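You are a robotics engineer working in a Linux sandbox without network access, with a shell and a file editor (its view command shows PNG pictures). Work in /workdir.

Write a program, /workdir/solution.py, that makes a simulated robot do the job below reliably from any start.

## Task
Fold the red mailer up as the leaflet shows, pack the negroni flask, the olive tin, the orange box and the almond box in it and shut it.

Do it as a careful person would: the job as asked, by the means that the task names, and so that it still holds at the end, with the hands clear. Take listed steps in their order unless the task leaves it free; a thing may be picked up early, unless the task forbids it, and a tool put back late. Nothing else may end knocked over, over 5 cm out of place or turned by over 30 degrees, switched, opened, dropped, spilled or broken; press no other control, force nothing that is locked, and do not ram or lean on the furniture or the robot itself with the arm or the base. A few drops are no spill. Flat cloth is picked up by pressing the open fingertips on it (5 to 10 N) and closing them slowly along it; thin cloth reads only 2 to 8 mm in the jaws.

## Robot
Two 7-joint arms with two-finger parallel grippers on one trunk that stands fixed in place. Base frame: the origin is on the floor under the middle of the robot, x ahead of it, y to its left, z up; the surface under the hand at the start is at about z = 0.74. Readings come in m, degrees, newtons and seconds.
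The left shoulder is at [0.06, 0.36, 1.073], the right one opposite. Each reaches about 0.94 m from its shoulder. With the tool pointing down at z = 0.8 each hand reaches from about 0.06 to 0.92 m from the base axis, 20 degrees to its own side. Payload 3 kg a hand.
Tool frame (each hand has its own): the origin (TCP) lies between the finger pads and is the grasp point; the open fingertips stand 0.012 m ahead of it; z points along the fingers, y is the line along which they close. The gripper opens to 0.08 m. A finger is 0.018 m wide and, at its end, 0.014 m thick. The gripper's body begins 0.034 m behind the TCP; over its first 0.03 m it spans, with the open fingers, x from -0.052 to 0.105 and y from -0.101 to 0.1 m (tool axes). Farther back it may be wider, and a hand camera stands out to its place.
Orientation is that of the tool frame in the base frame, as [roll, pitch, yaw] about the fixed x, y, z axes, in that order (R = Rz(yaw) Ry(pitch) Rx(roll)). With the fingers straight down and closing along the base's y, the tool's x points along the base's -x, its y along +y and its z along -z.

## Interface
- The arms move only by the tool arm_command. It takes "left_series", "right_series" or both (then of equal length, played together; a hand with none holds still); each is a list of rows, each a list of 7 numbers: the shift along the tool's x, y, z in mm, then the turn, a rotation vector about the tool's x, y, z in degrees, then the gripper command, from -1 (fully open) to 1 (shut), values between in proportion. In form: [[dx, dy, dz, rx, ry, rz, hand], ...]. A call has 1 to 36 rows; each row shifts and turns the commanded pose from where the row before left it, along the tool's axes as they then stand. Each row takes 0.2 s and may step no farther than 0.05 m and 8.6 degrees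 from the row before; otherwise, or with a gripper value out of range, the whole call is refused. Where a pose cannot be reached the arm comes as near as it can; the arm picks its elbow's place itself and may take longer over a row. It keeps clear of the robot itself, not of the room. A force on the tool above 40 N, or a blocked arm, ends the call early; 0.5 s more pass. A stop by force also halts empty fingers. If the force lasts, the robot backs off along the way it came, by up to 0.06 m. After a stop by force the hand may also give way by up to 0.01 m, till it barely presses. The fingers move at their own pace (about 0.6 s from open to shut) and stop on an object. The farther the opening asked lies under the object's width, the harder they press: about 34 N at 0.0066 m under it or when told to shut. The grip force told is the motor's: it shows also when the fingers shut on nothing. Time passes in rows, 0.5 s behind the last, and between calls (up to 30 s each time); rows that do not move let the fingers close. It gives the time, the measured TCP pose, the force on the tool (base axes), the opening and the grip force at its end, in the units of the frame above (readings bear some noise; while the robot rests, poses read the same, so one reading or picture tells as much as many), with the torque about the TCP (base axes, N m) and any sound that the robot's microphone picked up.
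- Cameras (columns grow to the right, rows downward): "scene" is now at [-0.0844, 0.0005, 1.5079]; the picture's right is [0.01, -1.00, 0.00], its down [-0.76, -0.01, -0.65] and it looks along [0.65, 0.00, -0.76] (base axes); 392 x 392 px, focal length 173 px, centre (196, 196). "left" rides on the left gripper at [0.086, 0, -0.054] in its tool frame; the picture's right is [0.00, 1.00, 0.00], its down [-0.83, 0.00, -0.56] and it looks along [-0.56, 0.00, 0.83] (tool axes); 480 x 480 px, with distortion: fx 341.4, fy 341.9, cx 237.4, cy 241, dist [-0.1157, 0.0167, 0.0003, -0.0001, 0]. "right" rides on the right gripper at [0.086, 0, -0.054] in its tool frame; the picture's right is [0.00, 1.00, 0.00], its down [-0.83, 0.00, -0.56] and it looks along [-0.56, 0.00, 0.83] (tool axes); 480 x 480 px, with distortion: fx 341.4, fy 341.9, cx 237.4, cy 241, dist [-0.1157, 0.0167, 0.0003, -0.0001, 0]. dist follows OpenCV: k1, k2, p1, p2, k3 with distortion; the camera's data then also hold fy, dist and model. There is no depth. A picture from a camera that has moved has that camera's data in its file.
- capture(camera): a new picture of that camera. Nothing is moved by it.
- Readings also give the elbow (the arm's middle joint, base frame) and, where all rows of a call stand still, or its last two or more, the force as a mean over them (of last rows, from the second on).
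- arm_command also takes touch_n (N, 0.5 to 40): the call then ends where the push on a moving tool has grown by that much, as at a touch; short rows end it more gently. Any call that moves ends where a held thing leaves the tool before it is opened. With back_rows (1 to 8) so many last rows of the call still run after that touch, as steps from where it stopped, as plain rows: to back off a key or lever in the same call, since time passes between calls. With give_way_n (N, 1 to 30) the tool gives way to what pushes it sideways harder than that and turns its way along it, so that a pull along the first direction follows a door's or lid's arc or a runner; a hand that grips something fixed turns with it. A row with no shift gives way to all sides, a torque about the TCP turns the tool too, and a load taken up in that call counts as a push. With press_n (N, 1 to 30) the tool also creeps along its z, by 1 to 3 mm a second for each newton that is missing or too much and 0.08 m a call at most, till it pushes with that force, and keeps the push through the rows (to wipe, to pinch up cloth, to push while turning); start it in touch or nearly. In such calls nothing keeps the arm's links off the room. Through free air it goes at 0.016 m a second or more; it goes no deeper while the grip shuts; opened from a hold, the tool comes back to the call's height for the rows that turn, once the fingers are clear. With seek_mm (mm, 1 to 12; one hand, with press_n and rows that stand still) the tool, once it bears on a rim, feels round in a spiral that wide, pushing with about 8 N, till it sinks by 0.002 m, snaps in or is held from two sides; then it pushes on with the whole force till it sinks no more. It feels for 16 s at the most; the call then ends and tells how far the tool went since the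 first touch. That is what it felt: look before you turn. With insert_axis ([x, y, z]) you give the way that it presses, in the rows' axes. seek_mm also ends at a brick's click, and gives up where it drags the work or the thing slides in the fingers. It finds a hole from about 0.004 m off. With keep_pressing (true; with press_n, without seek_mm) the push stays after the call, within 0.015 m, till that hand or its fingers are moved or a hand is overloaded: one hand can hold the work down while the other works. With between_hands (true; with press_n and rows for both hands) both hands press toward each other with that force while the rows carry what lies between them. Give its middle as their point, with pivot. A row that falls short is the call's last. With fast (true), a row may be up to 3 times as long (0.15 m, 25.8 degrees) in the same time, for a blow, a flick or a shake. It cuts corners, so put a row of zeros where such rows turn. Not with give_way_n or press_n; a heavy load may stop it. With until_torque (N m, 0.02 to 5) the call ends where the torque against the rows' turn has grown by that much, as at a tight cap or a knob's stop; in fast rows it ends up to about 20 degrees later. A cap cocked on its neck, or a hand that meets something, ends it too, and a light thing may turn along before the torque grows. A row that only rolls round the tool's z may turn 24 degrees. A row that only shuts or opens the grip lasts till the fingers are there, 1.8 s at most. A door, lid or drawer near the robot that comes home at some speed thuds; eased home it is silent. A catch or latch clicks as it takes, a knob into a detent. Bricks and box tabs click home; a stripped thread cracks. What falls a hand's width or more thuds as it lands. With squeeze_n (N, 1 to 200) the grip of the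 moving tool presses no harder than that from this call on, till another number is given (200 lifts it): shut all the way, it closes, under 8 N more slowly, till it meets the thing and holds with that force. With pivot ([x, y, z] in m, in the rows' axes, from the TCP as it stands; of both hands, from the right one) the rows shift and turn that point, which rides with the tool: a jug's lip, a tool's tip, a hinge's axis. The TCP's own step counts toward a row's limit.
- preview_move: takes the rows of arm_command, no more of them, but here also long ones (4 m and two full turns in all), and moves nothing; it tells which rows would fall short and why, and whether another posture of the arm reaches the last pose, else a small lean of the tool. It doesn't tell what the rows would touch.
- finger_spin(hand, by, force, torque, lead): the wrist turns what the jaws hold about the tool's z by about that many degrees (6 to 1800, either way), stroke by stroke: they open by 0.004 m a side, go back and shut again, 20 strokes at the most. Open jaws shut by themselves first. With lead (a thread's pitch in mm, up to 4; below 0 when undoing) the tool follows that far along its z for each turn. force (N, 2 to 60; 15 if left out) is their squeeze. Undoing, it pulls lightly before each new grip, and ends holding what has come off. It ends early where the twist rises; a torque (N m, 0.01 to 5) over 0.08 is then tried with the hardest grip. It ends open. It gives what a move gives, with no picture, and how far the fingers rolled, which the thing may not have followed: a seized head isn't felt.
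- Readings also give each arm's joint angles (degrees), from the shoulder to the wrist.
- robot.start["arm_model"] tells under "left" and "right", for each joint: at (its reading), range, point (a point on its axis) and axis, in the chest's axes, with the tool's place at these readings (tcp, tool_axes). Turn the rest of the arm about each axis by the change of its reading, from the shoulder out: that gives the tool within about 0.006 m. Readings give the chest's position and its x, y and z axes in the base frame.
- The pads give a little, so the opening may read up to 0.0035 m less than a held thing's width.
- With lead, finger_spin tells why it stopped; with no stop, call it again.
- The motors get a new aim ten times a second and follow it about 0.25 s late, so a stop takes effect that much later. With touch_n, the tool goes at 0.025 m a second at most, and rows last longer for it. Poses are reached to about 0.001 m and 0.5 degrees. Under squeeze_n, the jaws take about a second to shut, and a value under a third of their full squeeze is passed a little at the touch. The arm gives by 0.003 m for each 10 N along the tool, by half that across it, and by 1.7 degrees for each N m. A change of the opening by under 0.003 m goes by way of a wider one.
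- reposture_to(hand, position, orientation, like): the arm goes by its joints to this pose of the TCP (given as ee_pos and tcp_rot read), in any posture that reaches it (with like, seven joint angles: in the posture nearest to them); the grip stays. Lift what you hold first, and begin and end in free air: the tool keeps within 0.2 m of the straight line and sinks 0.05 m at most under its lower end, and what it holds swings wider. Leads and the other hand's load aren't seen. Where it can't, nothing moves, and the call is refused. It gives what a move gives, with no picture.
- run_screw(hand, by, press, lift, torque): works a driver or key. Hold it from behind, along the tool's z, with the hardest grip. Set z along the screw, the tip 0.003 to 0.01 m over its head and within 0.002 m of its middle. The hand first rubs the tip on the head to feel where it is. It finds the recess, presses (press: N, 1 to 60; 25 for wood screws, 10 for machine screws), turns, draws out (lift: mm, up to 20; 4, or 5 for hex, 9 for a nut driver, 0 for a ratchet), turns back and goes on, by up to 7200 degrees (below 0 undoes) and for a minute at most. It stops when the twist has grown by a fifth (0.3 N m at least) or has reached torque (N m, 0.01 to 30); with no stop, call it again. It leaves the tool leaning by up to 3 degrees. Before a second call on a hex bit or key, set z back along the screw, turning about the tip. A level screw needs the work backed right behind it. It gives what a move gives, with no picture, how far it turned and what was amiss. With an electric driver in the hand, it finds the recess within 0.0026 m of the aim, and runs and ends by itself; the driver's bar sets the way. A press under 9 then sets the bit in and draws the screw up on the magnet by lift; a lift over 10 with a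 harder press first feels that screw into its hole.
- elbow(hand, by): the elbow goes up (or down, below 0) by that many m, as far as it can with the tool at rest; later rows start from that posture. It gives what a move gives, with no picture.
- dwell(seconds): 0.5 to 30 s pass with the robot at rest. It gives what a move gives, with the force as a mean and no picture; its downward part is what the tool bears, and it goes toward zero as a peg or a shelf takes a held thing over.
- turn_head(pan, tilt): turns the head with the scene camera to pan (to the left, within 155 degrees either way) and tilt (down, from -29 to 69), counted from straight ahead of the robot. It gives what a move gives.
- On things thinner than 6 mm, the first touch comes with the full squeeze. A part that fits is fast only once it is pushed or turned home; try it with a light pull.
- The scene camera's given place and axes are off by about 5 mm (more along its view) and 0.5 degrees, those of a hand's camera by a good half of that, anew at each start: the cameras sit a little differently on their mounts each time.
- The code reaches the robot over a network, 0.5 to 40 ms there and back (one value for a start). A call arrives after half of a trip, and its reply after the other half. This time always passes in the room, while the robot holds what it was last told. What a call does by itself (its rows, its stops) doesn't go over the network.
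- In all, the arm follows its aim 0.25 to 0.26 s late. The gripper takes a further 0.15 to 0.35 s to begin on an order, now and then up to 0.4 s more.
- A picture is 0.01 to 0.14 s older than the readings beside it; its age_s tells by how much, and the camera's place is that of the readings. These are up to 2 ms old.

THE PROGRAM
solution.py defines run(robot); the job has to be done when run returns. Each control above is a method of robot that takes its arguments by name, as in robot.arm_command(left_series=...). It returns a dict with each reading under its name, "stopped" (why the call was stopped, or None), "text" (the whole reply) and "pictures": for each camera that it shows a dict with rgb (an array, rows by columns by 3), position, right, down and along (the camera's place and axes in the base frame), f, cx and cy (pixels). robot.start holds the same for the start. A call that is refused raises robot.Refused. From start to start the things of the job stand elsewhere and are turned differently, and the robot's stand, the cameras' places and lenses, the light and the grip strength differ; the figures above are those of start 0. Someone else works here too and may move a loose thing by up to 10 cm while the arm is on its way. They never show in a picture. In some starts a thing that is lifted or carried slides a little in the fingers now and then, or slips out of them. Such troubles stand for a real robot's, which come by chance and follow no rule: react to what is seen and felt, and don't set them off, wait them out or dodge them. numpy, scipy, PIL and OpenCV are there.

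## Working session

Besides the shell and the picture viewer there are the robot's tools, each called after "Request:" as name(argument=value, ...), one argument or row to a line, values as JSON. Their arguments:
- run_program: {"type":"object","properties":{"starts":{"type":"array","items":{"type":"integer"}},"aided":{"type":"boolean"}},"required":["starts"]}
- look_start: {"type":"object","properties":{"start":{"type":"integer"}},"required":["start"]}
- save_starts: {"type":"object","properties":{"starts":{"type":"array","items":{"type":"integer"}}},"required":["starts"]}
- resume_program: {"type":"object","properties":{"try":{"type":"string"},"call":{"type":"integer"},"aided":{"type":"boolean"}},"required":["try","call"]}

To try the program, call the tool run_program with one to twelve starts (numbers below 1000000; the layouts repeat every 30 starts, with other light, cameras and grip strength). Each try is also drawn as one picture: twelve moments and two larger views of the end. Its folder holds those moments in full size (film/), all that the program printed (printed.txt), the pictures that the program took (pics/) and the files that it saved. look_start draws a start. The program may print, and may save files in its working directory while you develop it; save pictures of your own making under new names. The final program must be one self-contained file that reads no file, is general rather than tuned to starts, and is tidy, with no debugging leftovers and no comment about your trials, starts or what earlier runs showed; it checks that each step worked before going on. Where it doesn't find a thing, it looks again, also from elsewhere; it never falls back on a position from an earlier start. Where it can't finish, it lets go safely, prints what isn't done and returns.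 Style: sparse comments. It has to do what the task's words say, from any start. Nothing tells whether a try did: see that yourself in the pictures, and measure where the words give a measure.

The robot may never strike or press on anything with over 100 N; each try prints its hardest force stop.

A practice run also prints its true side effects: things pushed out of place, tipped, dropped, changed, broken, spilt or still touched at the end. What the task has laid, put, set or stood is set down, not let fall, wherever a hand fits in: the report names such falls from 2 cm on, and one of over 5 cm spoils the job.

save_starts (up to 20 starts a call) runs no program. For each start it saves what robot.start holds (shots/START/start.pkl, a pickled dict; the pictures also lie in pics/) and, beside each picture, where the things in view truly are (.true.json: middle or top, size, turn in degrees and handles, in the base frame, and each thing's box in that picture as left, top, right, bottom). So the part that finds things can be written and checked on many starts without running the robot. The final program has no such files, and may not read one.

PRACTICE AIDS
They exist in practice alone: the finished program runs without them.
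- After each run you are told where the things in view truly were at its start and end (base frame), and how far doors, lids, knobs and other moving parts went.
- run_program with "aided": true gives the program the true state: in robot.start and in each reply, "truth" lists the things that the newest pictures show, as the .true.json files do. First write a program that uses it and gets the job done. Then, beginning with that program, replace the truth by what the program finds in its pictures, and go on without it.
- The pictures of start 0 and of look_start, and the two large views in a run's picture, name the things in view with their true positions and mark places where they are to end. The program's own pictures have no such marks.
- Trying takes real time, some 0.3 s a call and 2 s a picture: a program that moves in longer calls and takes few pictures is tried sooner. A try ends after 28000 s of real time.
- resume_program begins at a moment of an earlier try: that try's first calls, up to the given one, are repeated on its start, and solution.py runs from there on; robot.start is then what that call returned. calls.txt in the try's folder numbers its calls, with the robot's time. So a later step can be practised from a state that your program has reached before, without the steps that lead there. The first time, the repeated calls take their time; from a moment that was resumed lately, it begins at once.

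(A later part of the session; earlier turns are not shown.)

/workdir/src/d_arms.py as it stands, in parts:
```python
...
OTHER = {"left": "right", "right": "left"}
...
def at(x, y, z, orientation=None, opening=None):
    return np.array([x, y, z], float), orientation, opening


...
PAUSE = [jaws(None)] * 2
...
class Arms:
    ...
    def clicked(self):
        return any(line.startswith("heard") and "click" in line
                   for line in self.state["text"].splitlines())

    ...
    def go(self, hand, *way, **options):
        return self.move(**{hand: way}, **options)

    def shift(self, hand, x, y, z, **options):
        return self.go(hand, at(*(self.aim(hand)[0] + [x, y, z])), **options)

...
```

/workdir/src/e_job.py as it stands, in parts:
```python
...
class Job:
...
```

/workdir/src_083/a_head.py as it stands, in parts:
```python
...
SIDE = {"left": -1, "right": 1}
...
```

```bash
cd /workdir && cat src/c_vision.py; cat dev/b; cat dev/hook.py; cat dev/x2.py
```

```text
# ---------------------------------------------------------------- vision

class View:
    """A hand camera's picture, with its colours taken relative to the table's."""

    def __init__(self, hand, picture, opening, white=None):
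        self.hand = hand
        self.position = np.array(picture["position"]) * 1000 - [0, 0, TABLE_Z]
        self.axes = np.array([picture[k] for k in ("right", "down", "along")])
        self.focal = np.array([picture["f"], picture.get("fy", picture["f"])])
        self.middle = np.array([picture["cx"], picture["cy"]])
        self.dist = np.array(picture.get("dist", np.zeros(5)), float)
        self.mount = np.zeros(6)
        rgb = cv2.GaussianBlur(np.asarray(picture["rgb"], np.float32), (0, 0), 0.9)
        self.white = table_colour(rgb) if white is None else white
        self.rgb = rgb / self.white
        self.light = np.log(self.rgb.mean(2) + 6)
        r, g, b = np.log(self.rgb + 5).transpose(2, 0, 1)
        warm, cool = r - g, b - g
        self.red = np.clip(0.6 * warm + np.minimum(cool + 0.1, 0), 0, 0.45)
        self.yellow, self.pink = 0.5 * warm - 0.85 * cool, 0.85 * warm + 0.5 * cool
        rows, columns = np.mgrid[:rgb.shape[0], :rgb.shape[1]]
        below = rows - self.middle[1] - 0.25 * self.focal[1]
        beside = np.abs(columns - self.middle[0]) - 58 - 1.7 * opening
        self.clear = np.float32((below < 0) | (beside > 0.68 * below))

    def camera(self, mount=None):
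        mount = self.mount if mount is None else mount
        return self.position + mount[:3] @ self.axes, turning(mount[3:]) @ self.axes

    def project(self, points, mount=None):
        position, axes = self.camera(mount)
        p = (points - position) @ axes.T
        q = np.clip(p[..., :2] / np.maximum(p[..., 2:], 1), -1.6, 1.6)
        k1, k2, p1, p2, k3 = self.dist
        r2 = (q * q).sum(-1, keepdims=True)
        skew = r2 * [p2, p1] + 2 * q * (q @ [p2, p1])[..., None]
        return (q * (1 + r2 * (k1 + r2 * (k2 + r2 * k3))) + skew) * self.focal + self.middle

    def on_plane(self, pixels, z):
        q = ((pixels - self.middle) / self.focal).reshape(-1, 1, 2)
        q = cv2.undistortPoints(q, np.eye(3), self.dist)[:, 0]
        position, axes = self.camera()
        rays = np.c_[q, np.ones(len(q))] @ axes
        return position + rays * (z - position[2]) / np.minimum(rays[:, 2:], -1e-3)

    def coloured(self, name):
        """About 1 at the rim of that thing. Shade tints the table yellow, glare the orange box pink."""
        yellow, pink = self.yellow, self.pink
        return {"negroni flask": np.maximum(pink / 0.25, yellow / 0.42),
                "olive tin": np.minimum(-pink / 0.17, 2 - np.abs(yellow - 0.1) / 0.5),
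                "orange box": np.minimum(np.maximum(yellow / 0.42, pink / 0.13), 2 - pink / 0.6),
                "almond box": -yellow / 0.3}[name]

    def name_by_colour(self, points):
        yellow, pink = (sample(image, self.project(points)) for image in (self.yellow, self.pink))
        if np.percentile(pink, 95) > 0.19:
            return "negroni flask"
        if np.median(yellow) < -0.2:
            return "almond box"
        return "orange box" if np.median(pink + 0.55 * yellow) > 0 else "olive tin"


def table_colour(rgb):
    pixels = rgb[::4, ::4].reshape(-1, 3)
    pixels = pixels[(pixels[:, 1] > np.percentile(pixels[:, 1], 60)) & (pixels.max(1) < 250)]
    return np.median(pixels / pixels[:, 1:2], 0).astype(np.float32)


def sample(image, pixels):
    flat = np.float32(pixels).reshape(-1, pixels.shape[-2], 2)
    values = cv2.remap(np.float32(image), flat, None, cv2.INTER_LINEAR)
    return values.reshape(pixels.shape[:-1])


def ground(xs, ys, z=0.0):
    return np.stack(np.broadcast_arrays(xs[:, None], ys[None], z), -1)


def silhouette(view, solids):
    """Points round the solids' outline as (corner, corner, share), with outward normals."""
    cover = np.zeros(view.light.shape, np.uint8)
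    marks, normals, first = [], [], 0
    for solid in solids:
        corners = view.project(solid)
        hull = cv2.convexHull(np.float32(corners), returnPoints=False)[:, 0]
        cv2.fillPoly(cover, [np.int32(corners[hull] * 16)], 1, shift=4)
        for i, j in zip(hull, np.roll(hull, -1)):
            along = corners[j] - corners[i]
            n = int(np.linalg.norm(along) / 6)
            marks += [(first + i, first + j, (k + 0.5) / n) for k in range(n)]
            normals += [np.array([along[1], -along[0]]) / np.linalg.norm(along) for _ in range(n)]
        first += len(solid)
    marks, normals = np.reshape(marks, (-1, 3)), np.reshape(normals, (-1, 2))
    if not len(marks):
        return marks, normals
    pixels = view.project(marked(np.vstack(solids), marks))
    around = pixels[:, None] + normals[:, None] * np.array([-6, 3.5, 7])[:, None]
    keep = (sample(cover, around)[:, 1:].max(1) < 0.5) & (sample(view.clear, around).min(1) > 0.9)
    return marks[keep], normals[keep]


def marked(corners, marks):
    share = marks[:, 2:]
    return corners[marks[:, 0].astype(int)] * (1 - share) + corners[marks[:, 1].astype(int)] * share


def edge_offsets(view, pixels, normals, reach):
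    """How far along each normal the red ends, and whether it does at all."""
    steps = np.arange(-reach - 3, reach + 3.1, 0.5)
    line = pixels[:, None] + normals[:, None] * steps[:, None]
    profile = sample(view.red, line)
    drop = profile[:, :-12] - profile[:, 12:]
    fine = np.maximum(profile[:, 4:-8] - profile[:, 8:-4], 0)
    offsets = steps[6:-6]
    usable = (drop > 0.15) & (profile[:, 12:] < 0.2) & (sample(view.clear, line)[:, 12:] > 0.9)
    score = fine * usable * (1 - 0.5 * np.abs(offsets) / reach)
    weight = fine ** 2 * (np.abs(offsets - offsets[score.argmax(1)][:, None]) < 1.6)
    return weight @ offsets / (weight.sum(1) + 1e-9), score.max(1) > 0.03


def fit_mailer(views, pose, folds, loose=(), calibrate=False, reaches=(16, 9, 5, 3)):
    """Moves the mailer's shape onto its outline in the pictures.

    Returns the pose, the folds with the loose ones measured, and the share of the outline
    that the pictures bear out. With calibrate, the views also learn their cameras' mounts.
    """
    prior = np.array([*pose, *(folds.get(name, 0) for name in loose)], float)
    spread = np.array([30, 30, 10] + [8] * len(loose))
    n = len(prior)
    if calibrate:
        prior = np.r_[prior, np.zeros(12)]
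        spread = np.r_[spread, np.tile([3, 3, 5, 0.3, 0.3, 0.3], 2)]

    def angles(values):
        return {**folds, **dict(zip(loose, values[3:n]))}

    def mount(view, values):
        return values[n:].reshape(2, 6)[HANDS.index(view.hand)] if calibrate else view.mount

    def misses(values):
        corners = np.vstack(mailer_solids(values[:3], angles(values)))
        return np.concatenate([[]] + [
            ((view.project(marked(corners, marks), mount(view, values)) - seen) * normals).sum(1)
            for view, marks, normals, seen in edges])

    def cost(values, scale):
        miss = misses(values)
        softened = np.sign(miss) * scale * np.sqrt(np.log1p((miss / scale) ** 2))
        return np.r_[softened, 1.5 * (values - prior) / spread]

    values = prior.copy()
    for reach in reaches:
        edges, expected = [], 0
        solids = mailer_solids(values[:3], angles(values))
        for view in views:
            marks, normals = silhouette(view, solids)
            if len(marks):
                pixels = view.project(marked(np.vstack(solids), marks))
                offsets, found = edge_offsets(view, pixels, normals, reach)
                seen = pixels + normals * offsets[:, None]
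                edges.append((view, marks[found], normals[found], seen[found]))
                expected += len(marks)
        values = least_squares(cost, values, args=(reach / 3,), x_scale=spread, max_nfev=8).x
        for view in views:
            view.mount = mount(view, values)
    return values[:3], angles(values), (np.abs(misses(values)) < 2).sum() / max(expected, 40)


def search_blank(views, cell=4.0, half=66):
    """The best match of the flat blank in the views, taken as seen from above."""
    xs, ys = np.arange(50, 1150, cell), np.arange(-800, 800, cell)
    votes = counts = 0
    for view in views:
        pixels = view.project(ground(xs, ys, CARD))
        seen = sample(view.clear, pixels)
        votes = votes + seen * (2 * sample(view.red > 0.24, pixels) - 1)
        counts = counts + seen
    red = np.float32(votes / np.maximum(counts, 1))
    best = (-np.inf, ROOM)
    for yaw in range(-180, 180, 4):
        stencil = np.zeros((2 * half + 1, 2 * half + 1), np.float32)
        for *_, outline in PANELS.values():
            corners = (np.array(outline) - MIDDLE[:2]) @ rz(yaw)[:2, :2].T / cell + half
            cv2.fillPoly(stencil, [np.int32(corners[:, ::-1] * 16)], 1, shift=4)
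        stencil = 1.5 * stencil - 0.5 * cv2.dilate(stencil, np.ones((7, 7)))
        _, score, _, (j, i) = cv2.minMaxLoc(cv2.matchTemplate(red, stencil, cv2.TM_CCORR))
        if score > best[0]:
            best = score, (*to_room((xs[i + half], ys[j + half], yaw), -MIDDLE)[:2], yaw)
    return best[1]


def find_table(views):
    """The pose of the table's front edge at y = 0, and the table's span along that edge."""
    xs, ys = np.arange(200, 620, 1.0), np.arange(-480, 481, 6.0)
    points = []
    for view in views:
        pixels = view.project(ground(xs, ys))
        light = sample(view.light, pixels)
        usable = (sample(view.clear, pixels) > 0.99) & (sample(view.red > 0.24, pixels) < 0.01)
        rise = (light[6:] - light[:-6]) * (usable[6:] & usable[:-6])
        rise = cv2.blur(rise, (1, 5))
        points += [(xs[i + 3], y) for y, i, top in zip(ys, rise.argmax(0), rise.max(0)) if top > 0.15]
    if len(points) < 30:
        return None
    x, y = np.array(points).T
    lines = [(at, slope) for slope in np.arange(-0.3, 0.3, 0.004) for at in (x - slope * y)[::4]]
    at, slope = max(lines, key=lambda line: (np.abs(x - line[0] - line[1] * y) < 4).sum())
    on = np.abs(x - at - slope * y) < 5
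    if on.sum() < 30:
        return None
    slope, at = np.polyfit(y[on], x[on], 1)
    edge = (at, 0.0, -np.degrees(np.arctan(slope)))
    span = []
    for sign in (-1, 1):
        across = sign * np.arange(380, 760, 3.0)
        drops, counts = 0, 0
        for view in views:
            pixels = view.project(to_room(edge, ground(np.arange(20, 420, 5.0), across)))
            light, seen = sample(view.light, pixels), sample(view.clear, pixels) > 0.99
            seen = seen[:, 4:] & seen[:, :-4]
            drops = drops + (seen & (light[:, :-4] - light[:, 4:] > 0.15)).sum(0)
            counts = counts + seen.sum(0)
        ends = (counts < 20) | (drops > 0.6 * counts)
        span.append(across[2 + (ends.argmax() if ends.any() else len(ends) - 1)])
    return edge, span


def blobs(view, name, hidden):
    """Outlines of patches of the thing's colour, each with the share of its rim that is blurred."""
    colour = np.float32(view.coloured(name))
    contrast = [cv2.morphologyEx(np.float32(image), cv2.MORPH_GRADIENT, np.ones((5, 5)))
                for image in (colour / 0.45, view.light / 0.3)]
    shown = view.clear.copy()
    for solid in hidden:
        hull = cv2.convexHull(np.int32(view.project(solid)))
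        cv2.fillPoly(shown, [hull], 0)
        cv2.polylines(shown, [hull], True, 0, 5)
    inside = cv2.erode(view.clear, np.ones((5, 5)), borderValue=0)
    for level in (0.45, 0.7, 1, 1.35, 1.7):
        mask = cv2.morphologyEx(np.uint8(colour * shown > level), cv2.MORPH_CLOSE, np.ones((5, 5)))
        for contour in cv2.findContours(mask, cv2.RETR_EXTERNAL, cv2.CHAIN_APPROX_NONE)[0]:
            rim = np.float32(contour[:, 0])
            if cv2.contourArea(cv2.convexHull(rim)) > 250 and sample(inside, rim).mean() > 0.93:
                yield rim, mask, (sample(np.maximum(*contrast), rim) < 1).mean()


def find_thing(views, name, hidden, floor=0):
    """The pose of the thing where it lies flat outside the hidden solids, or None."""
    corners = thing_corners(name) + [0, 0, floor]
    length, width, height = THINGS[name]
    level = floor + height / 2
    label = prism(rectangle(-20, 4, -8, 8), floor + height, floor + height)
    top = ground(np.arange(-26, 27, 4), np.arange(-16, 17, 4), floor + height)
    ways = np.array([(cosd(a), sind(a)) for a in range(0, 360, 10)]).T
    best = (3.2, None)
    for view in views:
        for rim, mask, blurred in blobs(view, name, hidden):
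            seen = view.on_plane(rim, level)[:, :2]
            middle, sides, yaw = cv2.minAreaRect(np.float32(seen))
            if not (-25 < max(sides) - length < 30 and -10 < min(sides) - width < 30):
                continue
            extents = (seen @ ways).max(0)

            def misses(values):
                outline = view.on_plane(view.project(to_room(values, corners)), level)
                return np.r_[(outline[:, :2] @ ways).max(0) + values[3] - extents, 2 * values[3]]

            for turn in range(0, 360 if name == "negroni flask" else 180, 90):
                result = least_squares(misses, [*middle, yaw + turn, 0], diff_step=1e-4, max_nfev=12)
                miss = np.sqrt(np.mean(result.fun ** 2)) + 6 * blurred
                if name == "negroni flask":
                    miss += 2 * (sample(mask, view.project(to_room(result.x, label))).mean() > 0.8)
                if miss < best[0] and view.name_by_colour(to_room(result.x, top)) == name:
                    best = miss, result.x[:3]
    return best[1]
#!/bin/bash
# b [last step] [run step]   builds the dev solution; "b final" builds the plain one
cd /workdir; cat src/[a-e]_*.py > solution.py
[ "$1" = final ] && exit
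cat dev/hook.py >> solution.py
echo "LAST=${1:-99}; SCENE=${SCENE:-1}; RESUME=None" >> solution.py
if [ -n "$2" ]; then python3 -c "
import pickle,glob,sys
s=pickle.load(open(glob.glob('runs/$2*/state.pkl')[0],'rb'))[$3]; print('resume at call',s['n'],file=sys.stderr)
print('RESUME=%r'%pickle.dumps(($3,s)).hex())" >> solution.py; fi
[ -n "$EXP" ] && cat $EXP >> solution.py
python3 -c "exec(open('solution.py').read())"


# ======== DEV HOOK
import pickle, sys, time
np.set_printoptions(suppress=True, linewidth=250)
_H=dict(n=0,saves={},job=None,truth=None,t0=time.time())
def _log(*a):
    with open('trace.txt','a') as f: f.write(re.sub(r'\[ ','[',re.sub(r' +',' ',' '.join(str(x) for x in a)))+'\n')
def _T():
    return {t['name'].replace('red mailer ',''):t for t in _H['truth'] or []}
def _where():
    f=sys._getframe(); out=[]
    while f:
        if isinstance(f.f_locals.get('self'),Job) and f.f_code.co_name[0] not in '_<': out.append(f'{f.f_code.co_name}:{f.f_lineno}')
        f=f.f_back
    return '<'.join(out[:2]) if out and out[0].split(':')[0] in ('hold_flat','ease_off','rise','set_down','bring') else out[0] if out else '-'
class _Robot:
    def __init__(s,r): s.r=r; s.start=r.start; s.Refused=r.Refused; _H['truth']=r.start.get('truth')
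    def __getattr__(s,name):
        def call(**k):
            q=getattr(s.r,name)(**k); _H['n']+=1; _H['truth']=q.get('truth') or _H['truth']; job=_H['job']
            if name in ('capture','preview_move'): return q
            A=job.arms; old=A.state; A.state=q; T=_T(); m=T.get('red mailer'); ab=lambda n:''.join(w[0] for w in n.split())
            hs=[h for h in HANDS if h+'_series' in k or k.get('hand')==h or np.linalg.norm(A.force(h))>3]
            t=' '.join(f"{h[0].upper()}{np.round(A.place(h)).astype(int)}F{np.round(A.force(h)).astype(int)}w{A.opening(h):.0f}" for h in hs)
            b=f"box{np.round(to_local(A.frame,np.array(m['centre'])*1000-[0,0,741])).astype(int)}{wrap(m['yaw']-A.frame[2]):+.0f}t{m['tilt']}" if m else ''
            a=' '.join(f"{ab(n)}={t['now']:.0f}" for n,t in sorted(T.items()) if 'now' in t and abs(t['now']-_H.setdefault('ang',{}).get(n,0))>2.5 and not _H['ang'].update({n:t['now']}))
            for n_ in THINGS:
                if n_ in T:
                    c=np.array(T[n_]['centre'])*1000-[0,0,740]
                    for h in hs:
                        p_,R_=A.measured(h)
                        if np.linalg.norm(c-p_)<40 and A.opening(h)<60: a+=f" {n_[:3]}{np.round((c-p_)@R_).astype(int)}t{T[n_]['tilt']}"
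            if _where().startswith('seat') and all(hs[-1 if 'right_series' in k else 0]+n in T for n in (' outer wall',' wall top',' inner wall')):
                h=hs[-1 if 'right_series' in k else 0]; o,tp,i=[T[h+n]['now'] for n in (' outer wall',' wall top',' inner wall')]
                tab=np.array([98.3,1.5,0])+59.2*heading(o)+6.5*heading(o+tp)+60*heading(o+tp+i)
                a+=f" <{o} {tp} {i} tab {tab[0]:.2f} {tab[1]:.2f} w{A.opening(h):.2f} g{q[h+'_grasp_force']:.0f} fw{T.get('front wall',{}).get('now')} bw{T.get('back wall',{}).get('now')}>"
            _log(_H['n'],_where(),t,b,a,*[l for l in q['text'].split('\n') if l.startswith('heard') or 'short' in l],('STOP '+q['stopped'][:90]) if q['stopped'] and 'as much' not in q['stopped'] else '')
            with open('joints.txt','a') as f: f.write(f"{_H['n']} {q['clock']:.0f}s {np.round(q['left_joint angles']).astype(int)} {np.round(q['right_joint angles']).astype(int)}\n")
            A.state=old; return q
        return call
_vinit=View.__init__
def _vi(s,hand,picture,opening,white=None):
    _vinit(s,hand,picture,opening,white); s.opening=opening; s.key=[float(x) for x in picture['position']]
View.__init__=_vi
def _ev(kind,views,**k):
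    with open('events.pkl','ab') as f: pickle.dump(dict(kind=kind,n=_H['n'],views=[(v.hand,v.key,v.opening,v.white,v.mount.copy()) for v in views],truth=_T(),**k),f)
_fit=fit_mailer
def fit_mailer(views,pose,folds,loose=(),**k):
    r=_fit(views,pose,folds,loose,**k); m=_T().get('red mailer')
    e=f"err{np.round(to_local(r[0],np.array(m['centre'])*1000-[0,0,741])[:2],1)}{wrap(m['yaw']-r[0][2]):+.1f}" if m else np.round(r[0],1)
    _log('  FIT',_H['n'],f'q={r[2]:.2f}',e,{n:round(r[1][n]) for n in loose},np.round(np.r_[views[0].mount,views[-1].mount],1) if k.get('calibrate') else '')
    _ev('fit',views,pose=pose,folds=dict(folds),loose=loose,r=r,k=k)
    return r
_find=find_thing
def find_thing(views,name,*a):
    r=_find(views,name,*a); t=_T().get(name); _ev('find',views,name=name,a=a,r=r)
    _log('  FIND',_H['n'],name,None if r is None else np.round(r),f"true {np.round(np.array(t['centre'])*1000-[0,0,740])} {t['yaw']} t{t['tilt']}" if t else ''); return r
def _save(job,i):
    _H['saves'][i]=dict(n=_H['n'],job={k:v for k,v in job.__dict__.items() if k not in('robot','arms')},aims=job.arms.aims,frame=job.arms.frame)
    pickle.dump(_H['saves'],open('state.pkl','wb'))
def run(robot):
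    robot=_Robot(robot); job=_H['job']=Job(robot); first=0
    if RESUME:
        first,s=pickle.loads(bytes.fromhex(RESUME)); job.__dict__.update(s['job']); job.arms.aims=s['aims']; job.arms.frame=s['frame']; _H['n']=s['n']
    for i,(name,step) in list(enumerate(job.steps()))[first:LAST+1]:
        if SCENE and i>1: robot.capture(camera='scene')
        _save(job,i); _log('== STEP',i,name,'call',_H['n'],f"real {time.time()-_H['t0']:.0f}s robot {job.arms.state['clock']:.0f}s")
        try: step()
        except (Failed,robot.Refused) as e:
            _log('== FAILED',e); print('FAILED',name,e); robot.capture(camera='scene'); job.look(); job.let_go(); return
    _save(job,LAST+1); _log('== DONE call',_H['n'],f"real {time.time()-_H['t0']:.0f}s robot {job.arms.state['clock']:.0f}s")
def seat_tabs(self,hand):
    arms,x=self.arms,95*SIDE[hand]
    self.robot.capture(camera='scene')
    for F in (3,5,7,10,15,22,200):
        arms.go(hand,at(x,-5,23,None,0),*PAUSE*5,step=2,squeeze_n=F)
        if arms.clicked(): return True
        if F==200: arms.go(hand,*PAUSE*2,squeeze_n=5); arms.go(hand,*PAUSE*2,squeeze_n=2)
        arms.go(hand,jaws(18),*PAUSE*2,squeeze_n=200)
    for F in (7,10,15):
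        arms.go(hand,at(x,-5,23,None,0),*PAUSE*5,step=2,squeeze_n=F)
        for z in (16,13,10,6):
            arms.go(hand,at(x,-5,z),*PAUSE,step=2)
            if arms.clicked(): return True
        arms.go(hand,at(x,-5,23),step=3)
    return False
Job.seat_tabs=seat_tabs
```

```bash
cd /workdir && ls runs | tail -12; for r in runs/087*; do echo $r; grep -n "roll_inner\|seat" $r/trace.txt | cut -c1-210 | sed -n '1,12p;24,40p'; done
```

```text
084_start125
084_start126
084_start129
085_start112
085_start121
085_start129
086_start112
086_start116
086_start125
086_start126
087_start125
087_start137
runs/087_start125
168:174 roll_inner_wall:1157 L[-64 -61 26]F[0 0 6]w3 R[91 -10 67]F[2 0 10]w0 box[0 -2 0]+1t0 rbe=101 riw=14 row=90 rwt=65 
169:175 roll_inner_wall:1158 L[-65 -60 26]F[-3 -1 6]w3 R[91 -5 66]F[3 0 3]w53 box[-2 1 0]+2t0 riw=25 
170:176 roll_inner_wall:1159 L[-65 -61 26]F[-2 0 5]w3 R[76 -6 49]F[1 1 4]w50 box[-2 0 0]+2t0 riw=54 rwt=53 
171:177 roll_inner_wall:1162 L[-65 -62 27]F[0 1 -2]w3 R[75 -6 49]F[1 -1 3]w50 box[-2 -1 1]+2t0 fw=90 
172:178 roll_inner_wall:1163 L[-64 -62 29]F[1 0 0]w40 box[-1 -1 0]+2t0 rbe=95 riw=52 rwt=57 
173:179 roll_inner_wall:1165 L[-124 136 125]F[-1 0 -1]w0 box[-2 -1 0]+2t0 fw=86 rbe=92 
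174:180 roll_inner_wall:1167 L[-120 72 127]F[0 -1 0]w0 box[-1 -2 0]+3t0 bw=91 rwt=60 
175:181 roll_inner_wall:1168 R[88 -6 26]F[-1 -1 4]w24 box[-1 0 0]+2t0 llw=-1 riw=60 rwt=98 
176:183 seat_tabs:1420 R[92 -6 24]F[-2 0 5]w22 box[3 0 0]+2t0 riw=63 <89.0 97.6 63.0 tab 71.96 3.71 w22.50 g4 fw85.9 bw91.3> 
177:184 seat_tabs:1423 R[92 -6 25]F[1 0 3]w20 box[2 0 0]+2t0 riw=72 rwt=91 <89.0 90.9 72.2 tab 74.39 3.61 w20.40 g11 fw85.9 bw91.3> 
178:185 seat_tabs:1420 R[92 -6 25]F[2 0 3]w21 box[2 0 0]+2t0 <89.0 90.8 72.3 tab 74.39 3.62 w20.80 g6 fw85.9 bw91.3> 
179:186 seat_tabs:1423 R[93 -6 25]F[2 0 4]w20 box[2 0 0]+2t0 riw=75 <89.2 88.8 74.8 tab 74.89 3.60 w20.00 g12 fw85.9 bw91.3> 
191:198 seat_tabs:1423 R[93 -6 24]F[0 0 0]w16 box[0 0 1]+2t0 riw=96 rwt=74 <89.2 74.1 96.5 tab 82.28 3.51 w16.10 g2 fw85.2 bw91.4> 
192:199 seat_tabs:1425 R[96 -5 23]F[0 0 3]w15 box[3 1 0]+2t0 riw=99 <89.3 73.2 99.1 tab 84.06 3.29 w15.00 g5 fw85.2 bw91.3> 
193:200 seat_tabs:1427 R[96 -5 19]F[-1 0 9]w15 box[3 2 0]+2t0 <89.3 72.8 99.9 tab 84.49 3.28 w15.10 g6 fw85.2 bw91.3> 
194:201 seat_tabs:1427 R[96 -4 18]F[1 -3 14]w15 box[3 2 0]+2t0 <89.3 72.7 100.0 tab 84.49 3.29 w15.30 g6 fw85.2 bw91.3> 
195:202 seat_tabs:1427 R[96 -4 18]F[3 -7 18]w15 box[3 2 0]+2t0 <89.3 72.8 100.0 tab 84.59 3.26 w15.30 g7 fw85.2 bw91.3> 
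196:203 seat_tabs:1427 R[96 -4 18]F[3 -9 30]w15 box[3 2 0]+2t0 <89.3 72.9 99.9 tab 84.59 3.25 w15.30 g6 fw85.2 bw91.3> 
197:204 seat_tabs:1429 R[95 -6 22]F[1 -1 -2]w15 box[2 1 3]+2t1 <89.4 72.4 100.4 tab 84.60 3.28 w14.90 g6 fw85.2 bw91.3> 
198:205 seat_tabs:1425 R[95 -6 21]F[1 -1 0]w10 box[0 2 2]+1t1 riw=110 rwt=69 <89.9 69.2 109.6 tab 90.97 3.03 w9.60 g10 fw85.2 bw91.4> 
199:206 seat_tabs:1427 R[95 -5 18]F[-1 -2 6]w9 box[0 3 1]+1t0 <90.0 69.5 110.6 tab 92.32 2.98 w9.40 g8 fw85.2 bw91.4> 
200:207 seat_tabs:1427 R[95 -4 18]F[1 -6 17]w9 box[0 3 1]+1t0 <90.0 69.5 110.5 tab 92.21 2.98 w9.40 g8 fw85.2 bw91.4> 
201:208 seat_tabs:1427 R[95 -4 18]F[-1 -4 19]w9 box[0 3 1]+1t0 <89.9 69.8 110.2 tab 92.20 2.96 w9.40 g8 fw85.2 bw91.4> 
202:209 seat_tabs:1427 R[95 -4 18]F[0 -10 30]w9 box[0 3 1]+1t0 <89.9 70.6 109.5 tab 92.28 2.87 w9.40 g8 fw85.2 bw91.4> 
203:210 seat_tabs:1429 R[95 -4 20]F[0 -1 0]w9 box[0 3 2]+1t1 <89.9 70.2 109.8 tab 92.19 2.91 w9.40 g8 fw85.2 bw91.4> 
204:211 seat_tabs:1425 R[95 -5 20]F[2 -2 -1]w9 box[1 2 2]+1t1 <89.9 69.8 110.2 tab 92.20 2.96 w9.00 g15 fw85.2 bw91.4> 
205:212 seat_tabs:1427 R[96 -4 18]F[-1 -1 6]w9 box[1 3 0]+1t0 <90.0 69.7 110.3 tab 92.20 2.96 w9.00 g16 fw85.2 bw91.4> 
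206:213 seat_tabs:1427 R[96 -4 18]F[5 -4 14]w9 box[1 4 0]+1t0 <90.0 69.8 110.3 tab 92.30 2.94 w9.00 g16 fw85.2 bw91.4> 
207:214 seat_tabs:1427 R[96 -4 18]F[2 -3 21]w9 box[1 4 0]+1t0 <90.0 69.8 110.2 tab 92.20 2.94 w9.00 g16 fw85.2 bw91.4> 
runs/087_start137
157:165 roll_inner_wall:1157 L[-65 -61 25]F[-1 -1 4]w3 R[93 -8 67]F[1 0 9]w0 box[0 -1 0]+1t0 fw=90 rbe=101 riw=13 rwt=67 
158:166 roll_inner_wall:1158 L[-65 -60 25]F[-4 0 3]w3 R[94 -4 65]F[2 0 4]w53 box[-2 1 0]+2t0 rfe=92 riw=23 
159:167 roll_inner_wall:1159 L[-64 -60 25]F[-1 0 4]w3 R[78 -5 48]F[-1 0 1]w64 box[0 0 0]+2t0 rbe=96 rfe=90 riw=44 rwt=61 
160:168 roll_inner_wall:1162 L[-64 -61 27]F[0 1 -1]w3 box[0 0 2]+2t1 rbe=88 riw=49 
161:169 roll_inner_wall:1163 L[-64 -61 27]F[0 0 0]w40 box[0 0 0]+2t0 fw=85 
162:170 roll_inner_wall:1165 L[-121 135 125]F[0 0 1]w0 box[0 1 0]+1t0 lbe=-9 
163:171 roll_inner_wall:1167 L[-123 74 129]F[0 1 0]w0 box[1 1 0]+1t0 bw=90 
164:172 roll_inner_wall:1168 R[89 -5 26]F[-1 0 1]w28 box[2 0 0]+1t0 riw=64 rwt=89 
165:174 seat_tabs:1420 R[96 -5 22]F[0 0 0]w19 box[5 0 0]+1t0 riw=84 rwt=82 <88.9 82.5 84.5 tab 78.39 3.47 w19.40 g2 fw84.1 bw89.4> 
166:175 seat_tabs:1423 R[96 -5 22]F[1 0 3]w19 box[5 0 0]+1t0 <88.9 82.4 84.5 tab 78.29 3.51 w18.90 g4 fw84.1 bw89.3> 
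167:176 seat_tabs:1420 R[96 -5 22]F[1 0 2]w19 box[5 0 0]+1t0 <88.9 82.4 84.6 tab 78.39 3.48 w19.10 g4 fw84.1 bw89.3> 
168:177 seat_tabs:1423 R[96 -5 22]F[1 0 3]w19 box[5 0 0]+1t0 <88.9 82.3 84.7 tab 78.40 3.49 w19.10 g5 fw84.1 bw89.3> 
180:189 seat_tabs:1423 R[95 -5 23]F[-1 -1 0]w16 box[3 0 1]+1t0 riw=98 <89.2 72.6 98.5 tab 82.84 3.58 w16.10 g1 fw83.4 bw89.6> 
181:190 seat_tabs:1425 R[95 -5 24]F[0 0 0]w12 box[1 -1 1]+1t0 riw=107 <90.0 69.3 106.6 tab 87.93 3.15 w11.90 g6 fw83.3 bw89.9> 
182:191 seat_tabs:1427 R[94 -5 19]F[2 -2 5]w10 box[-1 -1 0]+1t0 riw=110 <90.0 69.2 109.5 tab 90.86 3.02 w10.10 g5 fw83.3 bw90.3> 
183:192 seat_tabs:1427 R[94 -5 18]F[2 -3 8]w10 box[-1 0 0]+1t0 <90.0 69.2 109.5 tab 90.86 3.02 w10.10 g5 fw83.3 bw90.3> 
184:193 seat_tabs:1427 R[94 -5 18]F[1 -4 15]w10 box[-1 0 0]+1t0 <89.9 69.4 109.3 tab 90.86 3.02 w10.10 g5 fw83.3 bw90.4> 
185:194 seat_tabs:1427 R[94 -4 18]F[3 -3 23]w10 box[-1 0 0]+1t0 <89.9 69.4 109.3 tab 90.86 3.02 w10.20 g5 fw83.3 bw90.4> 
186:195 seat_tabs:1429 R[96 -5 23]F[0 -1 0]w9 box[1 -1 4]+1t1 <90.0 70.0 110.0 tab 92.19 2.92 w9.20 g6 fw83.3 bw90.4> 
187:196 seat_tabs:1425 R[96 -5 23]F[0 0 -1]w9 box[1 -1 4]+1t1 <90.0 70.2 109.8 tab 92.18 2.90 w9.20 g11 fw83.3 bw90.4> 
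188:197 seat_tabs:1427 R[95 -5 18]F[1 -1 4]w9 box[-1 0 0]+1t0 <90.0 71.1 109.0 tab 92.26 2.81 w9.20 g11 fw83.3 bw90.5> 
189:198 seat_tabs:1427 R[95 -5 18]F[3 -1 9]w9 box[-1 0 0]+1t0 <90.1 71.2 108.9 tab 92.25 2.78 w9.20 g11 fw83.3 bw90.5> 
190:199 seat_tabs:1427 R[95 -5 17]F[4 -4 14]w9 box[-1 0 0]+1t0 riw=106 rwt=75 <90.2 74.6 105.6 tab 92.24 2.41 w9.20 g11 fw83.3 bw90.5> 
191:200 seat_tabs:1427 R[94 -4 17]F[6 -6 22]w9 box[-1 0 1]+1t0 riw=101 rwt=80 <90.2 79.7 100.7 tab 92.32 1.84 w9.30 g11 fw83.6 bw90.5> heard: click, click 
192:201 roll_inner_wall:1170 R[94 -5 23]F[0 0 -1]w9 box[-1 -2 6]+1t1 
193:202 roll_inner_wall:1171 R[94 -5 23]F[0 1 0]w40 box[-1 -1 0]+1t0 
194:203 roll_inner_wall:1172 R[96 -3 84]F[0 0 -1]w40 box[-1 -1 0]+1t0 
195:204 roll_inner_wall:1173 L[-200 110 128]F[1 1 0]w0 box[-1 -1 0]+1t0 
```

```bash
cd /workdir && cat > dev/x2.py <<'EOF'
def seat_tabs(self,hand):
    arms,x,m=self.arms,95*SIDE[hand],SIDE[hand]
    other=OTHER[hand]
    arms.go(hand,at(x,-5,22,None,0),*PAUSE*3,step=2,squeeze_n=200)
    if arms.clicked(): return True
    arms.shift(other,0,10,0,step=4)
    for F in (12,5,25):
        arms.go(hand,at(x,-5,22,None,0),*PAUSE*2,step=2,squeeze_n=200)
        arms.go(hand,at(x,-5,21,None,0),*PAUSE*2,step=2,squeeze_n=F)
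        for z in (16,13,10,7,4):
            arms.go(hand,at(x,-5,z),*PAUSE,step=2)
            if arms.clicked(): return True
        arms.go(hand,at(x,-5,23),step=3)
    return False
Job.seat_tabs=seat_tabs
EOF
EXP=dev/x2.py dev/b 5
```

```text
(no output)
```

Request:
run_program(
  starts=[125,137,116,112],
  aided=true,
)

```text
start 125: the program ran to its end; ended at 328 s after 201 calls; force stops 0; side effects: none; picture: runs/088_start125/film.png
truly, at the start (base frame, m): red mailer middle [0.53, -0.036, 0.741], turned 153.0 degrees; negroni flask middle [0.469, 0.287, 0.749], turned 148.0 degrees; red mailer inside top [0.528, -0.039, 0.743], turned 153.0 degrees; olive tin middle [0.678, 0.28, 0.749], turned 39.0 degrees; orange box middle [0.753, -0.289, 0.749], turned 155.0 degrees; almond box middle [0.47, -0.42, 0.75], turned 77.0 degrees; red mailer left lid wing middle [0.546, -0.243, 0.741], turned to 0.0 degrees (shut 90.0, open 0.0); red mailer lid middle [0.45, -0.192, 0.741], turned to -0.0 degrees (shut 90.0, open 0.0); red mailer left back ear middle [0.598, -0.169, 0.741], turned to 0.0 degrees (shut 90.0, open 0.0); red mailer tuck flap middle [0.412, -0.266, 0.741], turned to -0.0 degrees (shut 90.0, open 0.0); red mailer back wall middle [0.49, -0.115, 0.741], turned to -0.0 degrees (shut 90.0, open 0.0); red mailer front wall middle [0.57, 0.043, 0.741], turned to 0.0 degrees (shut 90.0, open 0.0); red mailer right front ear middle [0.462, 0.097, 0.741], turned to -0.0 degrees (shut 90.0, open 0.0); red mailer right lid wing middle [0.353, -0.143, 0.741], turned to 0.0 degrees (shut 90.0, open 0.0); red mailer left outer wall middle [0.644, -0.094, 0.741], turned to -0.0 degrees (shut 90.0, open 0.0); red mailer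 left wall top middle [0.673, -0.109, 0.741], turned to 0.0 degrees (shut 90.0, open 0.0)
truly, at the end (base frame, m): red mailer middle [0.599, -0.008, 0.742], turned -91.0 degrees; negroni flask middle [0.543, 0.456, 0.749], turned -180.0 degrees; red mailer inside top [0.603, -0.008, 0.743], turned -91.0 degrees; olive tin middle [0.671, 0.456, 0.749], turned 0.0 degrees; orange box middle [0.663, -0.456, 0.749], turned -180.0 degrees; almond box middle [0.546, -0.455, 0.75], turned 0.0 degrees; red mailer right lid wing middle [0.656, -0.118, 0.859], turned to 0.1 degrees (shut 90.0, open 0.0); red mailer left lid wing middle [0.66, 0.1, 0.859], turned to -2.6 degrees (shut 90.0, open 0.0); red mailer right wall top middle [0.597, -0.103, 0.801], turned to 80.3 degrees (shut 90.0, open 0.0); red mailer tuck flap middle [0.657, -0.009, 0.941], turned to 0.7 degrees (shut 90.0, open 0.0); red mailer right front ear middle [0.562, -0.102, 0.771], turned to 89.5 degrees (shut 90.0, open 0.0); red mailer left front ear middle [0.527, 0.111, 0.769], turned to -29.0 degrees (shut 90.0, open 0.0); red mailer right outer wall middle [0.597, -0.106, 0.771], turned to 89.6 degrees (shut 90.0, open 0.0); red mailer right inner wall middle [0.597, -0.099, 0.773], turned to 98.9 degrees (shut 90.0, open 0.0); red mailer lid middle [0.658, -0.009, 0.858], turned to 1.0 degrees (shut 90.0, open 0.0); red mailer right back ear middle [0.63, -0.104, 0.77], turned to 89.5 degrees (shut 90.0, open 0.0)
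truly, parts that move: red mailer left lid wing turns from 90 (shut) to 0 (open) degrees: 0 at the start, -16.3 to 0.3 on the way, -2.6 at the end; red mailer lid turns from 90 (shut) to 0 (open) degrees: -0 at the start, -3.3 to 12.4 on the way, 1 at the end; red mailer left back ear turns from 90 (shut) to 0 (open) degrees: 0 at the start, -31.4 to 0.3 on the way, -9.5 at the end; red mailer tuck flap turns from 90 (shut) to 0 (open) degrees: -0 at the start, -0 to 3.3 on the way, 0.7 at the end; red mailer back wall turns from 90 (shut) to 0 (open) degrees: -0 at the start, -0.2 to 150 on the way, 89.5 at the end; red mailer front wall turns from 90 (shut) to 0 (open) degrees: 0 at the start, 0 to 156.5 on the way, 86.1 at the end; red mailer right front ear turns from 90 (shut) to 0 (open) degrees: -0 at the start, -60 to 149.3 on the way, 89.5 at the end; red mailer right lid wing turns from 90 (shut) to 0 (open) degrees: 0 at the start, 0 to 0.2 on the way, 0.1 at the end

start 137: the program ran to its end; ended at 347 s after 208 calls; force stops 0; side effects: none; picture: runs/088_start137/film.png
truly, at the start (base frame, m): red mailer middle [0.614, -0.158, 0.741], turned -89.0 degrees; negroni flask middle [0.583, 0.148, 0.749], turned 19.0 degrees; red mailer inside top [0.618, -0.158, 0.743], turned -89.0 degrees; olive tin middle [0.763, 0.081, 0.749], turned 68.0 degrees; orange box middle [0.796, -0.448, 0.749], turned -156.0 degrees; almond box middle [0.692, -0.44, 0.75], turned 15.0 degrees; red mailer left inner wall middle [0.61, 0.035, 0.741], turned to 0.0 degrees (shut 90.0, open 0.0); red mailer left front ear middle [0.525, -0.039, 0.741], turned to -0.0 degrees (shut 90.0, open 0.0); red mailer left wall top middle [0.611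, 0.003, 0.741], turned to 0.0 degrees (shut 90.0, open 0.0); red mailer left outer wall middle [0.612, -0.03, 0.741], turned to -0.0 degrees (shut 90.0, open 0.0); red mailer right front ear middle [0.53, -0.281, 0.741], turned to -0.0 degrees (shut 90.0, open 0.0); red mailer left back ear middle [0.699, -0.035, 0.741], turned to 0.0 degrees (shut 90.0, open 0.0); red mailer right wall top middle [0.618, -0.319, 0.741], turned to 0.0 degrees (shut 90.0, open 0.0); red mailer right inner wall middle [0.618, -0.351, 0.741], turned to 0.0 degrees (shut 90.0, open 0.0); red mailer right outer wall middle [0.617, -0.286, 0.741], turned to -0.0 degrees (shut 90.0, open 0.0); red mailer front wall middle [0.526, -0.16, 0.741], turned to 0.0 degrees (shut 90.0, open 0.0)
truly, at the end (base frame, m): red mailer middle [0.604, -0.007, 0.741], turned -97.0 degrees; negroni flask middle [0.55, 0.453, 0.749], turned 0.0 degrees; red mailer inside top [0.608, -0.008, 0.743], turned -97.0 degrees; olive tin middle [0.686, 0.456, 0.749], turned 180.0 degrees; orange box middle [0.796, -0.448, 0.749], turned -156.0 degrees; almond box middle [0.692, -0.44, 0.75], turned 15.0 degrees; red mailer right lid wing middle [0.66, -0.124, 0.859], turned to -0.2 degrees (shut 90.0, open 0.0); red mailer tuck flap middle [0.68, -0.017, 0.94], turned to 0.7 degrees (shut 90.0, open 0.0); red mailer right inner wall middle [0.59, -0.113, 0.802], turned to 66.1 degrees (shut 90.0, open 0.0); red mailer lid middle [0.674, -0.016, 0.857], turned to 1.1 degrees (shut 90.0, open 0.0); red mailer right wall top middle [0.587, -0.141, 0.791], turned to 47.2 degrees (shut 90.0, open 0.0); red mailer right front ear middle [0.555, -0.1, 0.773], turned to 81.2 degrees (shut 90.0, open 0.0); red mailer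 right back ear middle [0.627, -0.109, 0.772], turned to 81.9 degrees (shut 90.0, open 0.0); red mailer right outer wall middle [0.589, -0.123, 0.765], turned to 50.8 degrees (shut 90.0, open 0.0); red mailer front wall middle [0.542, 0.001, 0.771], turned to 83.0 degrees (shut 90.0, open 0.0); red mailer back wall middle [0.666, -0.015, 0.771], turned to 83.9 degrees (shut 90.0, open 0.0)
truly, parts that move: red mailer left inner wall turns from 90 (shut) to 0 (open) degrees: 0 at the start, 0 to 0.7 on the way, 0.7 at the end; red mailer left front ear turns from 90 (shut) to 0 (open) degrees: -0 at the start, -50.8 to 0.1 on the way, -20.8 at the end; red mailer left wall top turns from 90 (shut) to 0 (open) degrees: 0 at the start, -0.1 to 2.2 on the way, 1 at the end; red mailer left outer wall turns from 90 (shut) to 0 (open) degrees: -0 at the start, -1.4 to 2.7 on the way, 0.6 at the end; red mailer right front ear turns from 90 (shut) to 0 (open) degrees: -0 at the start, -50.8 to 150.3 on the way, 81.2 at the end; red mailer left back ear turns from 90 (shut) to 0 (open) degrees: 0 at the start, -28.5 to 0.1 on the way, -8.4 at the end; red mailer right wall top turns from 90 (shut) to 0 (open) degrees: 0 at the start, -1 to 91.2 on the way, 47.2 at the end; red mailer right inner wall turns from 90 (shut) to 0 (open) degrees: 0 at the start, -0.8 to 110.9 on the way, 66.1 at the end
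FAILED fold the right side the tabs don't click into their slots

start 116: the program ran to its end; ended at 362 s after 207 calls; force stops 0; side effects: none; picture: runs/088_start116/film.png
truly, at the start (base frame, m): red mailer middle [0.697, -0.198, 0.741], turned 81.0 degrees; negroni flask middle [0.844, 0.192, 0.749], turned -172.0 degrees; red mailer inside top [0.693, -0.197, 0.743], turned 81.0 degrees; olive tin middle [0.609, 0.154, 0.749], turned -106.0 degrees; orange box middle [0.611, -0.526, 0.749], turned 22.0 degrees; almond box middle [0.534, -0.394, 0.75], turned -119.0 degrees; red mailer left lid wing middle [0.505, -0.277, 0.741], turned to 0.0 degrees (shut 90.0, open 0.0); red mailer left back ear middle [0.592, -0.304, 0.741], turned to 0.0 degrees (shut 90.0, open 0.0); red mailer right lid wing middle [0.539, -0.063, 0.741], turned to 0.0 degrees (shut 90.0, open 0.0); red mailer lid middle [0.523, -0.17, 0.741], turned to -0.0 degrees (shut 90.0, open 0.0); red mailer left inner wall middle [0.666, -0.389, 0.741], turned to 0.0 degrees (shut 90.0, open 0.0); red mailer left wall top middle [0.671, -0.357, 0.741], turned to 0.0 degrees (shut 90.0, open 0.0); red mailer tuck flap middle [0.441, -0.157, 0.741], turned to -0.0 degrees (shut 90.0, open 0.0); red mailer left outer wall middle [0.677, -0.324, 0.741], turned to -0.0 degrees (shut 90.0, open 0.0); red mailer right back ear middle [0.63, -0.065, 0.741], turned to 0.0 degrees (shut 90.0, open 0.0); red mailer back wall middle [0.609, -0.184, 0.741], turned to -0.0 degrees (shut 90.0, open 0.0)
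truly, at the end (base frame, m): red mailer middle [0.596, -0.013, 0.741], turned -91.0 degrees; negroni flask middle [0.554, 0.453, 0.749], turned 180.0 degrees; red mailer inside top [0.6, -0.013, 0.743], turned -91.0 degrees; olive tin middle [0.683, 0.456, 0.749], turned 0.0 degrees; orange box middle [0.611, -0.526, 0.749], turned 22.0 degrees; almond box middle [0.784, -0.455, 0.75], turned 179.0 degrees; red mailer left lid wing middle [0.652, 0.095, 0.859], turned to 1.5 degrees (shut 90.0, open 0.0); red mailer right lid wing middle [0.65, -0.122, 0.859], turned to 0.1 degrees (shut 90.0, open 0.0); red mailer tuck flap middle [0.647, -0.013, 0.941], turned to 0.8 degrees (shut 90.0, open 0.0); red mailer right wall top middle [0.595, -0.108, 0.801], turned to 80.5 degrees (shut 90.0, open 0.0); red mailer left front ear middle [0.525, 0.107, 0.769], turned to -23.4 degrees (shut 90.0, open 0.0); red mailer right front ear middle [0.559, -0.107, 0.772], turned to 89.5 degrees (shut 90.0, open 0.0); red mailer lid middle [0.651, -0.013, 0.858], turned to 1.2 degrees (shut 90.0, open 0.0); red mailer right inner wall middle [0.595, -0.104, 0.773], turned to 98.7 degrees (shut 90.0, open 0.0); red mailer right outer wall middle [0.595, -0.111, 0.771], turned to 89.6 degrees (shut 90.0, open 0.0); red mailer left outer wall middle [0.597, 0.115, 0.742], turned to 0.1 degrees (shut 90.0, open 0.0)
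truly, parts that move: red mailer left lid wing turns from 90 (shut) to 0 (open) degrees: 0 at the start, -10.1 to 1.6 on the way, 1.5 at the end; red mailer left back ear turns from 90 (shut) to 0 (open) degrees: 0 at the start, -32.5 to 0.4 on the way, -9.6 at the end; red mailer right lid wing turns from 90 (shut) to 0 (open) degrees: 0 at the start, 0 to 0.1 on the way, 0.1 at the end; red mailer lid turns from 90 (shut) to 0 (open) degrees: -0 at the start, -2.3 to 12.8 on the way, 1.2 at the end; red mailer left inner wall turns from 90 (shut) to 0 (open) degrees: 0 at the start, 0 to 0.7 on the way, 0.7 at the end; red mailer left wall top turns from 90 (shut) to 0 (open) degrees: 0 at the start, 0 to 1.9 on the way, 0.9 at the end; red mailer tuck flap turns from 90 (shut) to 0 (open) degrees: -0 at the start, -0 to 3.6 on the way, 0.8 at the end; red mailer left outer wall turns from 90 (shut) to 0 (open) degrees: -0 at the start, -1.5 to 2.5 on the way, 0.1 at the end

start 112: the program ran to its end; ended at 314 s after 192 calls; force stops 0; side effects: none; picture: runs/088_start112/film.png
truly, at the start (base frame, m): red mailer middle [0.557, -0.022, 0.741], turned -168.0 degrees; negroni flask middle [0.416, 0.326, 0.749], turned 128.0 degrees; red mailer inside top [0.558, -0.026, 0.743], turned -168.0 degrees; olive tin middle [0.64, 0.281, 0.749], turned -6.0 degrees; orange box middle [0.397, -0.212, 0.749], turned 54.0 degrees; almond box middle [0.386, -0.331, 0.75], turned 0.0 degrees; red mailer tuck flap middle [0.612, -0.275, 0.741], turned to -0.0 degrees (shut 90.0, open 0.0); red mailer lid middle [0.594, -0.194, 0.741], turned to -0.0 degrees (shut 90.0, open 0.0); red mailer right lid wing middle [0.488, -0.218, 0.741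], turned to 0.0 degrees (shut 90.0, open 0.0); red mailer left lid wing middle [0.7, -0.172, 0.741], turned to 0.0 degrees (shut 90.0, open 0.0); red mailer left front ear middle [0.657, 0.089, 0.741], turned to -0.0 degrees (shut 90.0, open 0.0); red mailer back wall middle [0.576, -0.109, 0.741], turned to -0.0 degrees (shut 90.0, open 0.0); red mailer right back ear middle [0.457, -0.133, 0.741], turned to 0.0 degrees (shut 90.0, open 0.0); red mailer front wall middle [0.538, 0.064, 0.741], turned to 0.0 degrees (shut 90.0, open 0.0); red mailer left back ear middle [0.694, -0.082, 0.741], turned to 0.0 degrees (shut 90.0, open 0.0); red mailer left outer wall middle [0.682, 0.005, 0.741], turned to -0.0 degrees (shut 90.0, open 0.0)
truly, at the end (base frame, m): red mailer middle [0.598, -0.007, 0.741], turned -90.0 degrees; negroni flask middle [0.534, 0.455, 0.749], turned -179.0 degrees; red mailer inside top [0.602, -0.007, 0.743], turned -90.0 degrees; olive tin middle [0.665, 0.454, 0.749], turned 0.0 degrees; orange box middle [0.424, -0.452, 0.749], turned 0.0 degrees; almond box middle [0.542, -0.454, 0.75], turned 1.0 degrees; red mailer left lid wing middle [0.656, 0.101, 0.859], turned to 1.5 degrees (shut 90.0, open 0.0); red mailer right lid wing middle [0.657, -0.116, 0.859], turned to 0.2 degrees (shut 90.0, open 0.0); red mailer right wall top middle [0.598, -0.103, 0.801], turned to 80.1 degrees (shut 90.0, open 0.0); red mailer tuck flap middle [0.654, -0.007, 0.941], turned to 0.7 degrees (shut 90.0, open 0.0); red mailer left front ear middle [0.527, 0.112, 0.769], turned to -21.8 degrees (shut 90.0, open 0.0); red mailer right front ear middle [0.563, -0.102, 0.772], turned to 89.5 degrees (shut 90.0, open 0.0); red mailer right outer wall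 middle [0.598, -0.106, 0.771], turned to 89.6 degrees (shut 90.0, open 0.0); red mailer right inner wall middle [0.598, -0.099, 0.773], turned to 99.1 degrees (shut 90.0, open 0.0); red mailer lid middle [0.657, -0.007, 0.858], turned to 3.7 degrees (shut 90.0, open 0.0); red mailer left outer wall middle [0.598, 0.121, 0.742], turned to 0.1 degrees (shut 90.0, open 0.0)
truly, parts that move: red mailer tuck flap turns from 90 (shut) to 0 (open) degrees: -0 at the start, -0 to 2.5 on the way, 0.7 at the end; red mailer lid turns from 90 (shut) to 0 (open) degrees: -0 at the start, -0 to 15.3 on the way, 3.7 at the end; red mailer right lid wing turns from 90 (shut) to 0 (open) degrees: 0 at the start, 0 to 0.2 on the way, 0.2 at the end; red mailer left lid wing turns from 90 (shut) to 0 (open) degrees: 0 at the start, 0 to 3 on the way, 1.5 at the end; red mailer left front ear turns from 90 (shut) to 0 (open) degrees: -0 at the start, -54.1 to 0.1 on the way, -21.8 at the end; red mailer back wall turns from 90 (shut) to 0 (open) degrees: -0 at the start, -0.2 to 149.7 on the way, 88.1 at the end; red mailer right back ear turns from 90 (shut) to 0 (open) degrees: 0 at the start, -30.2 to 142.8 on the way, 89.5 at the end; red mailer front wall turns from 90 (shut) to 0 (open) degrees: 0 at the start, 0 to 153.7 on the way, 85.5 at the end
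```

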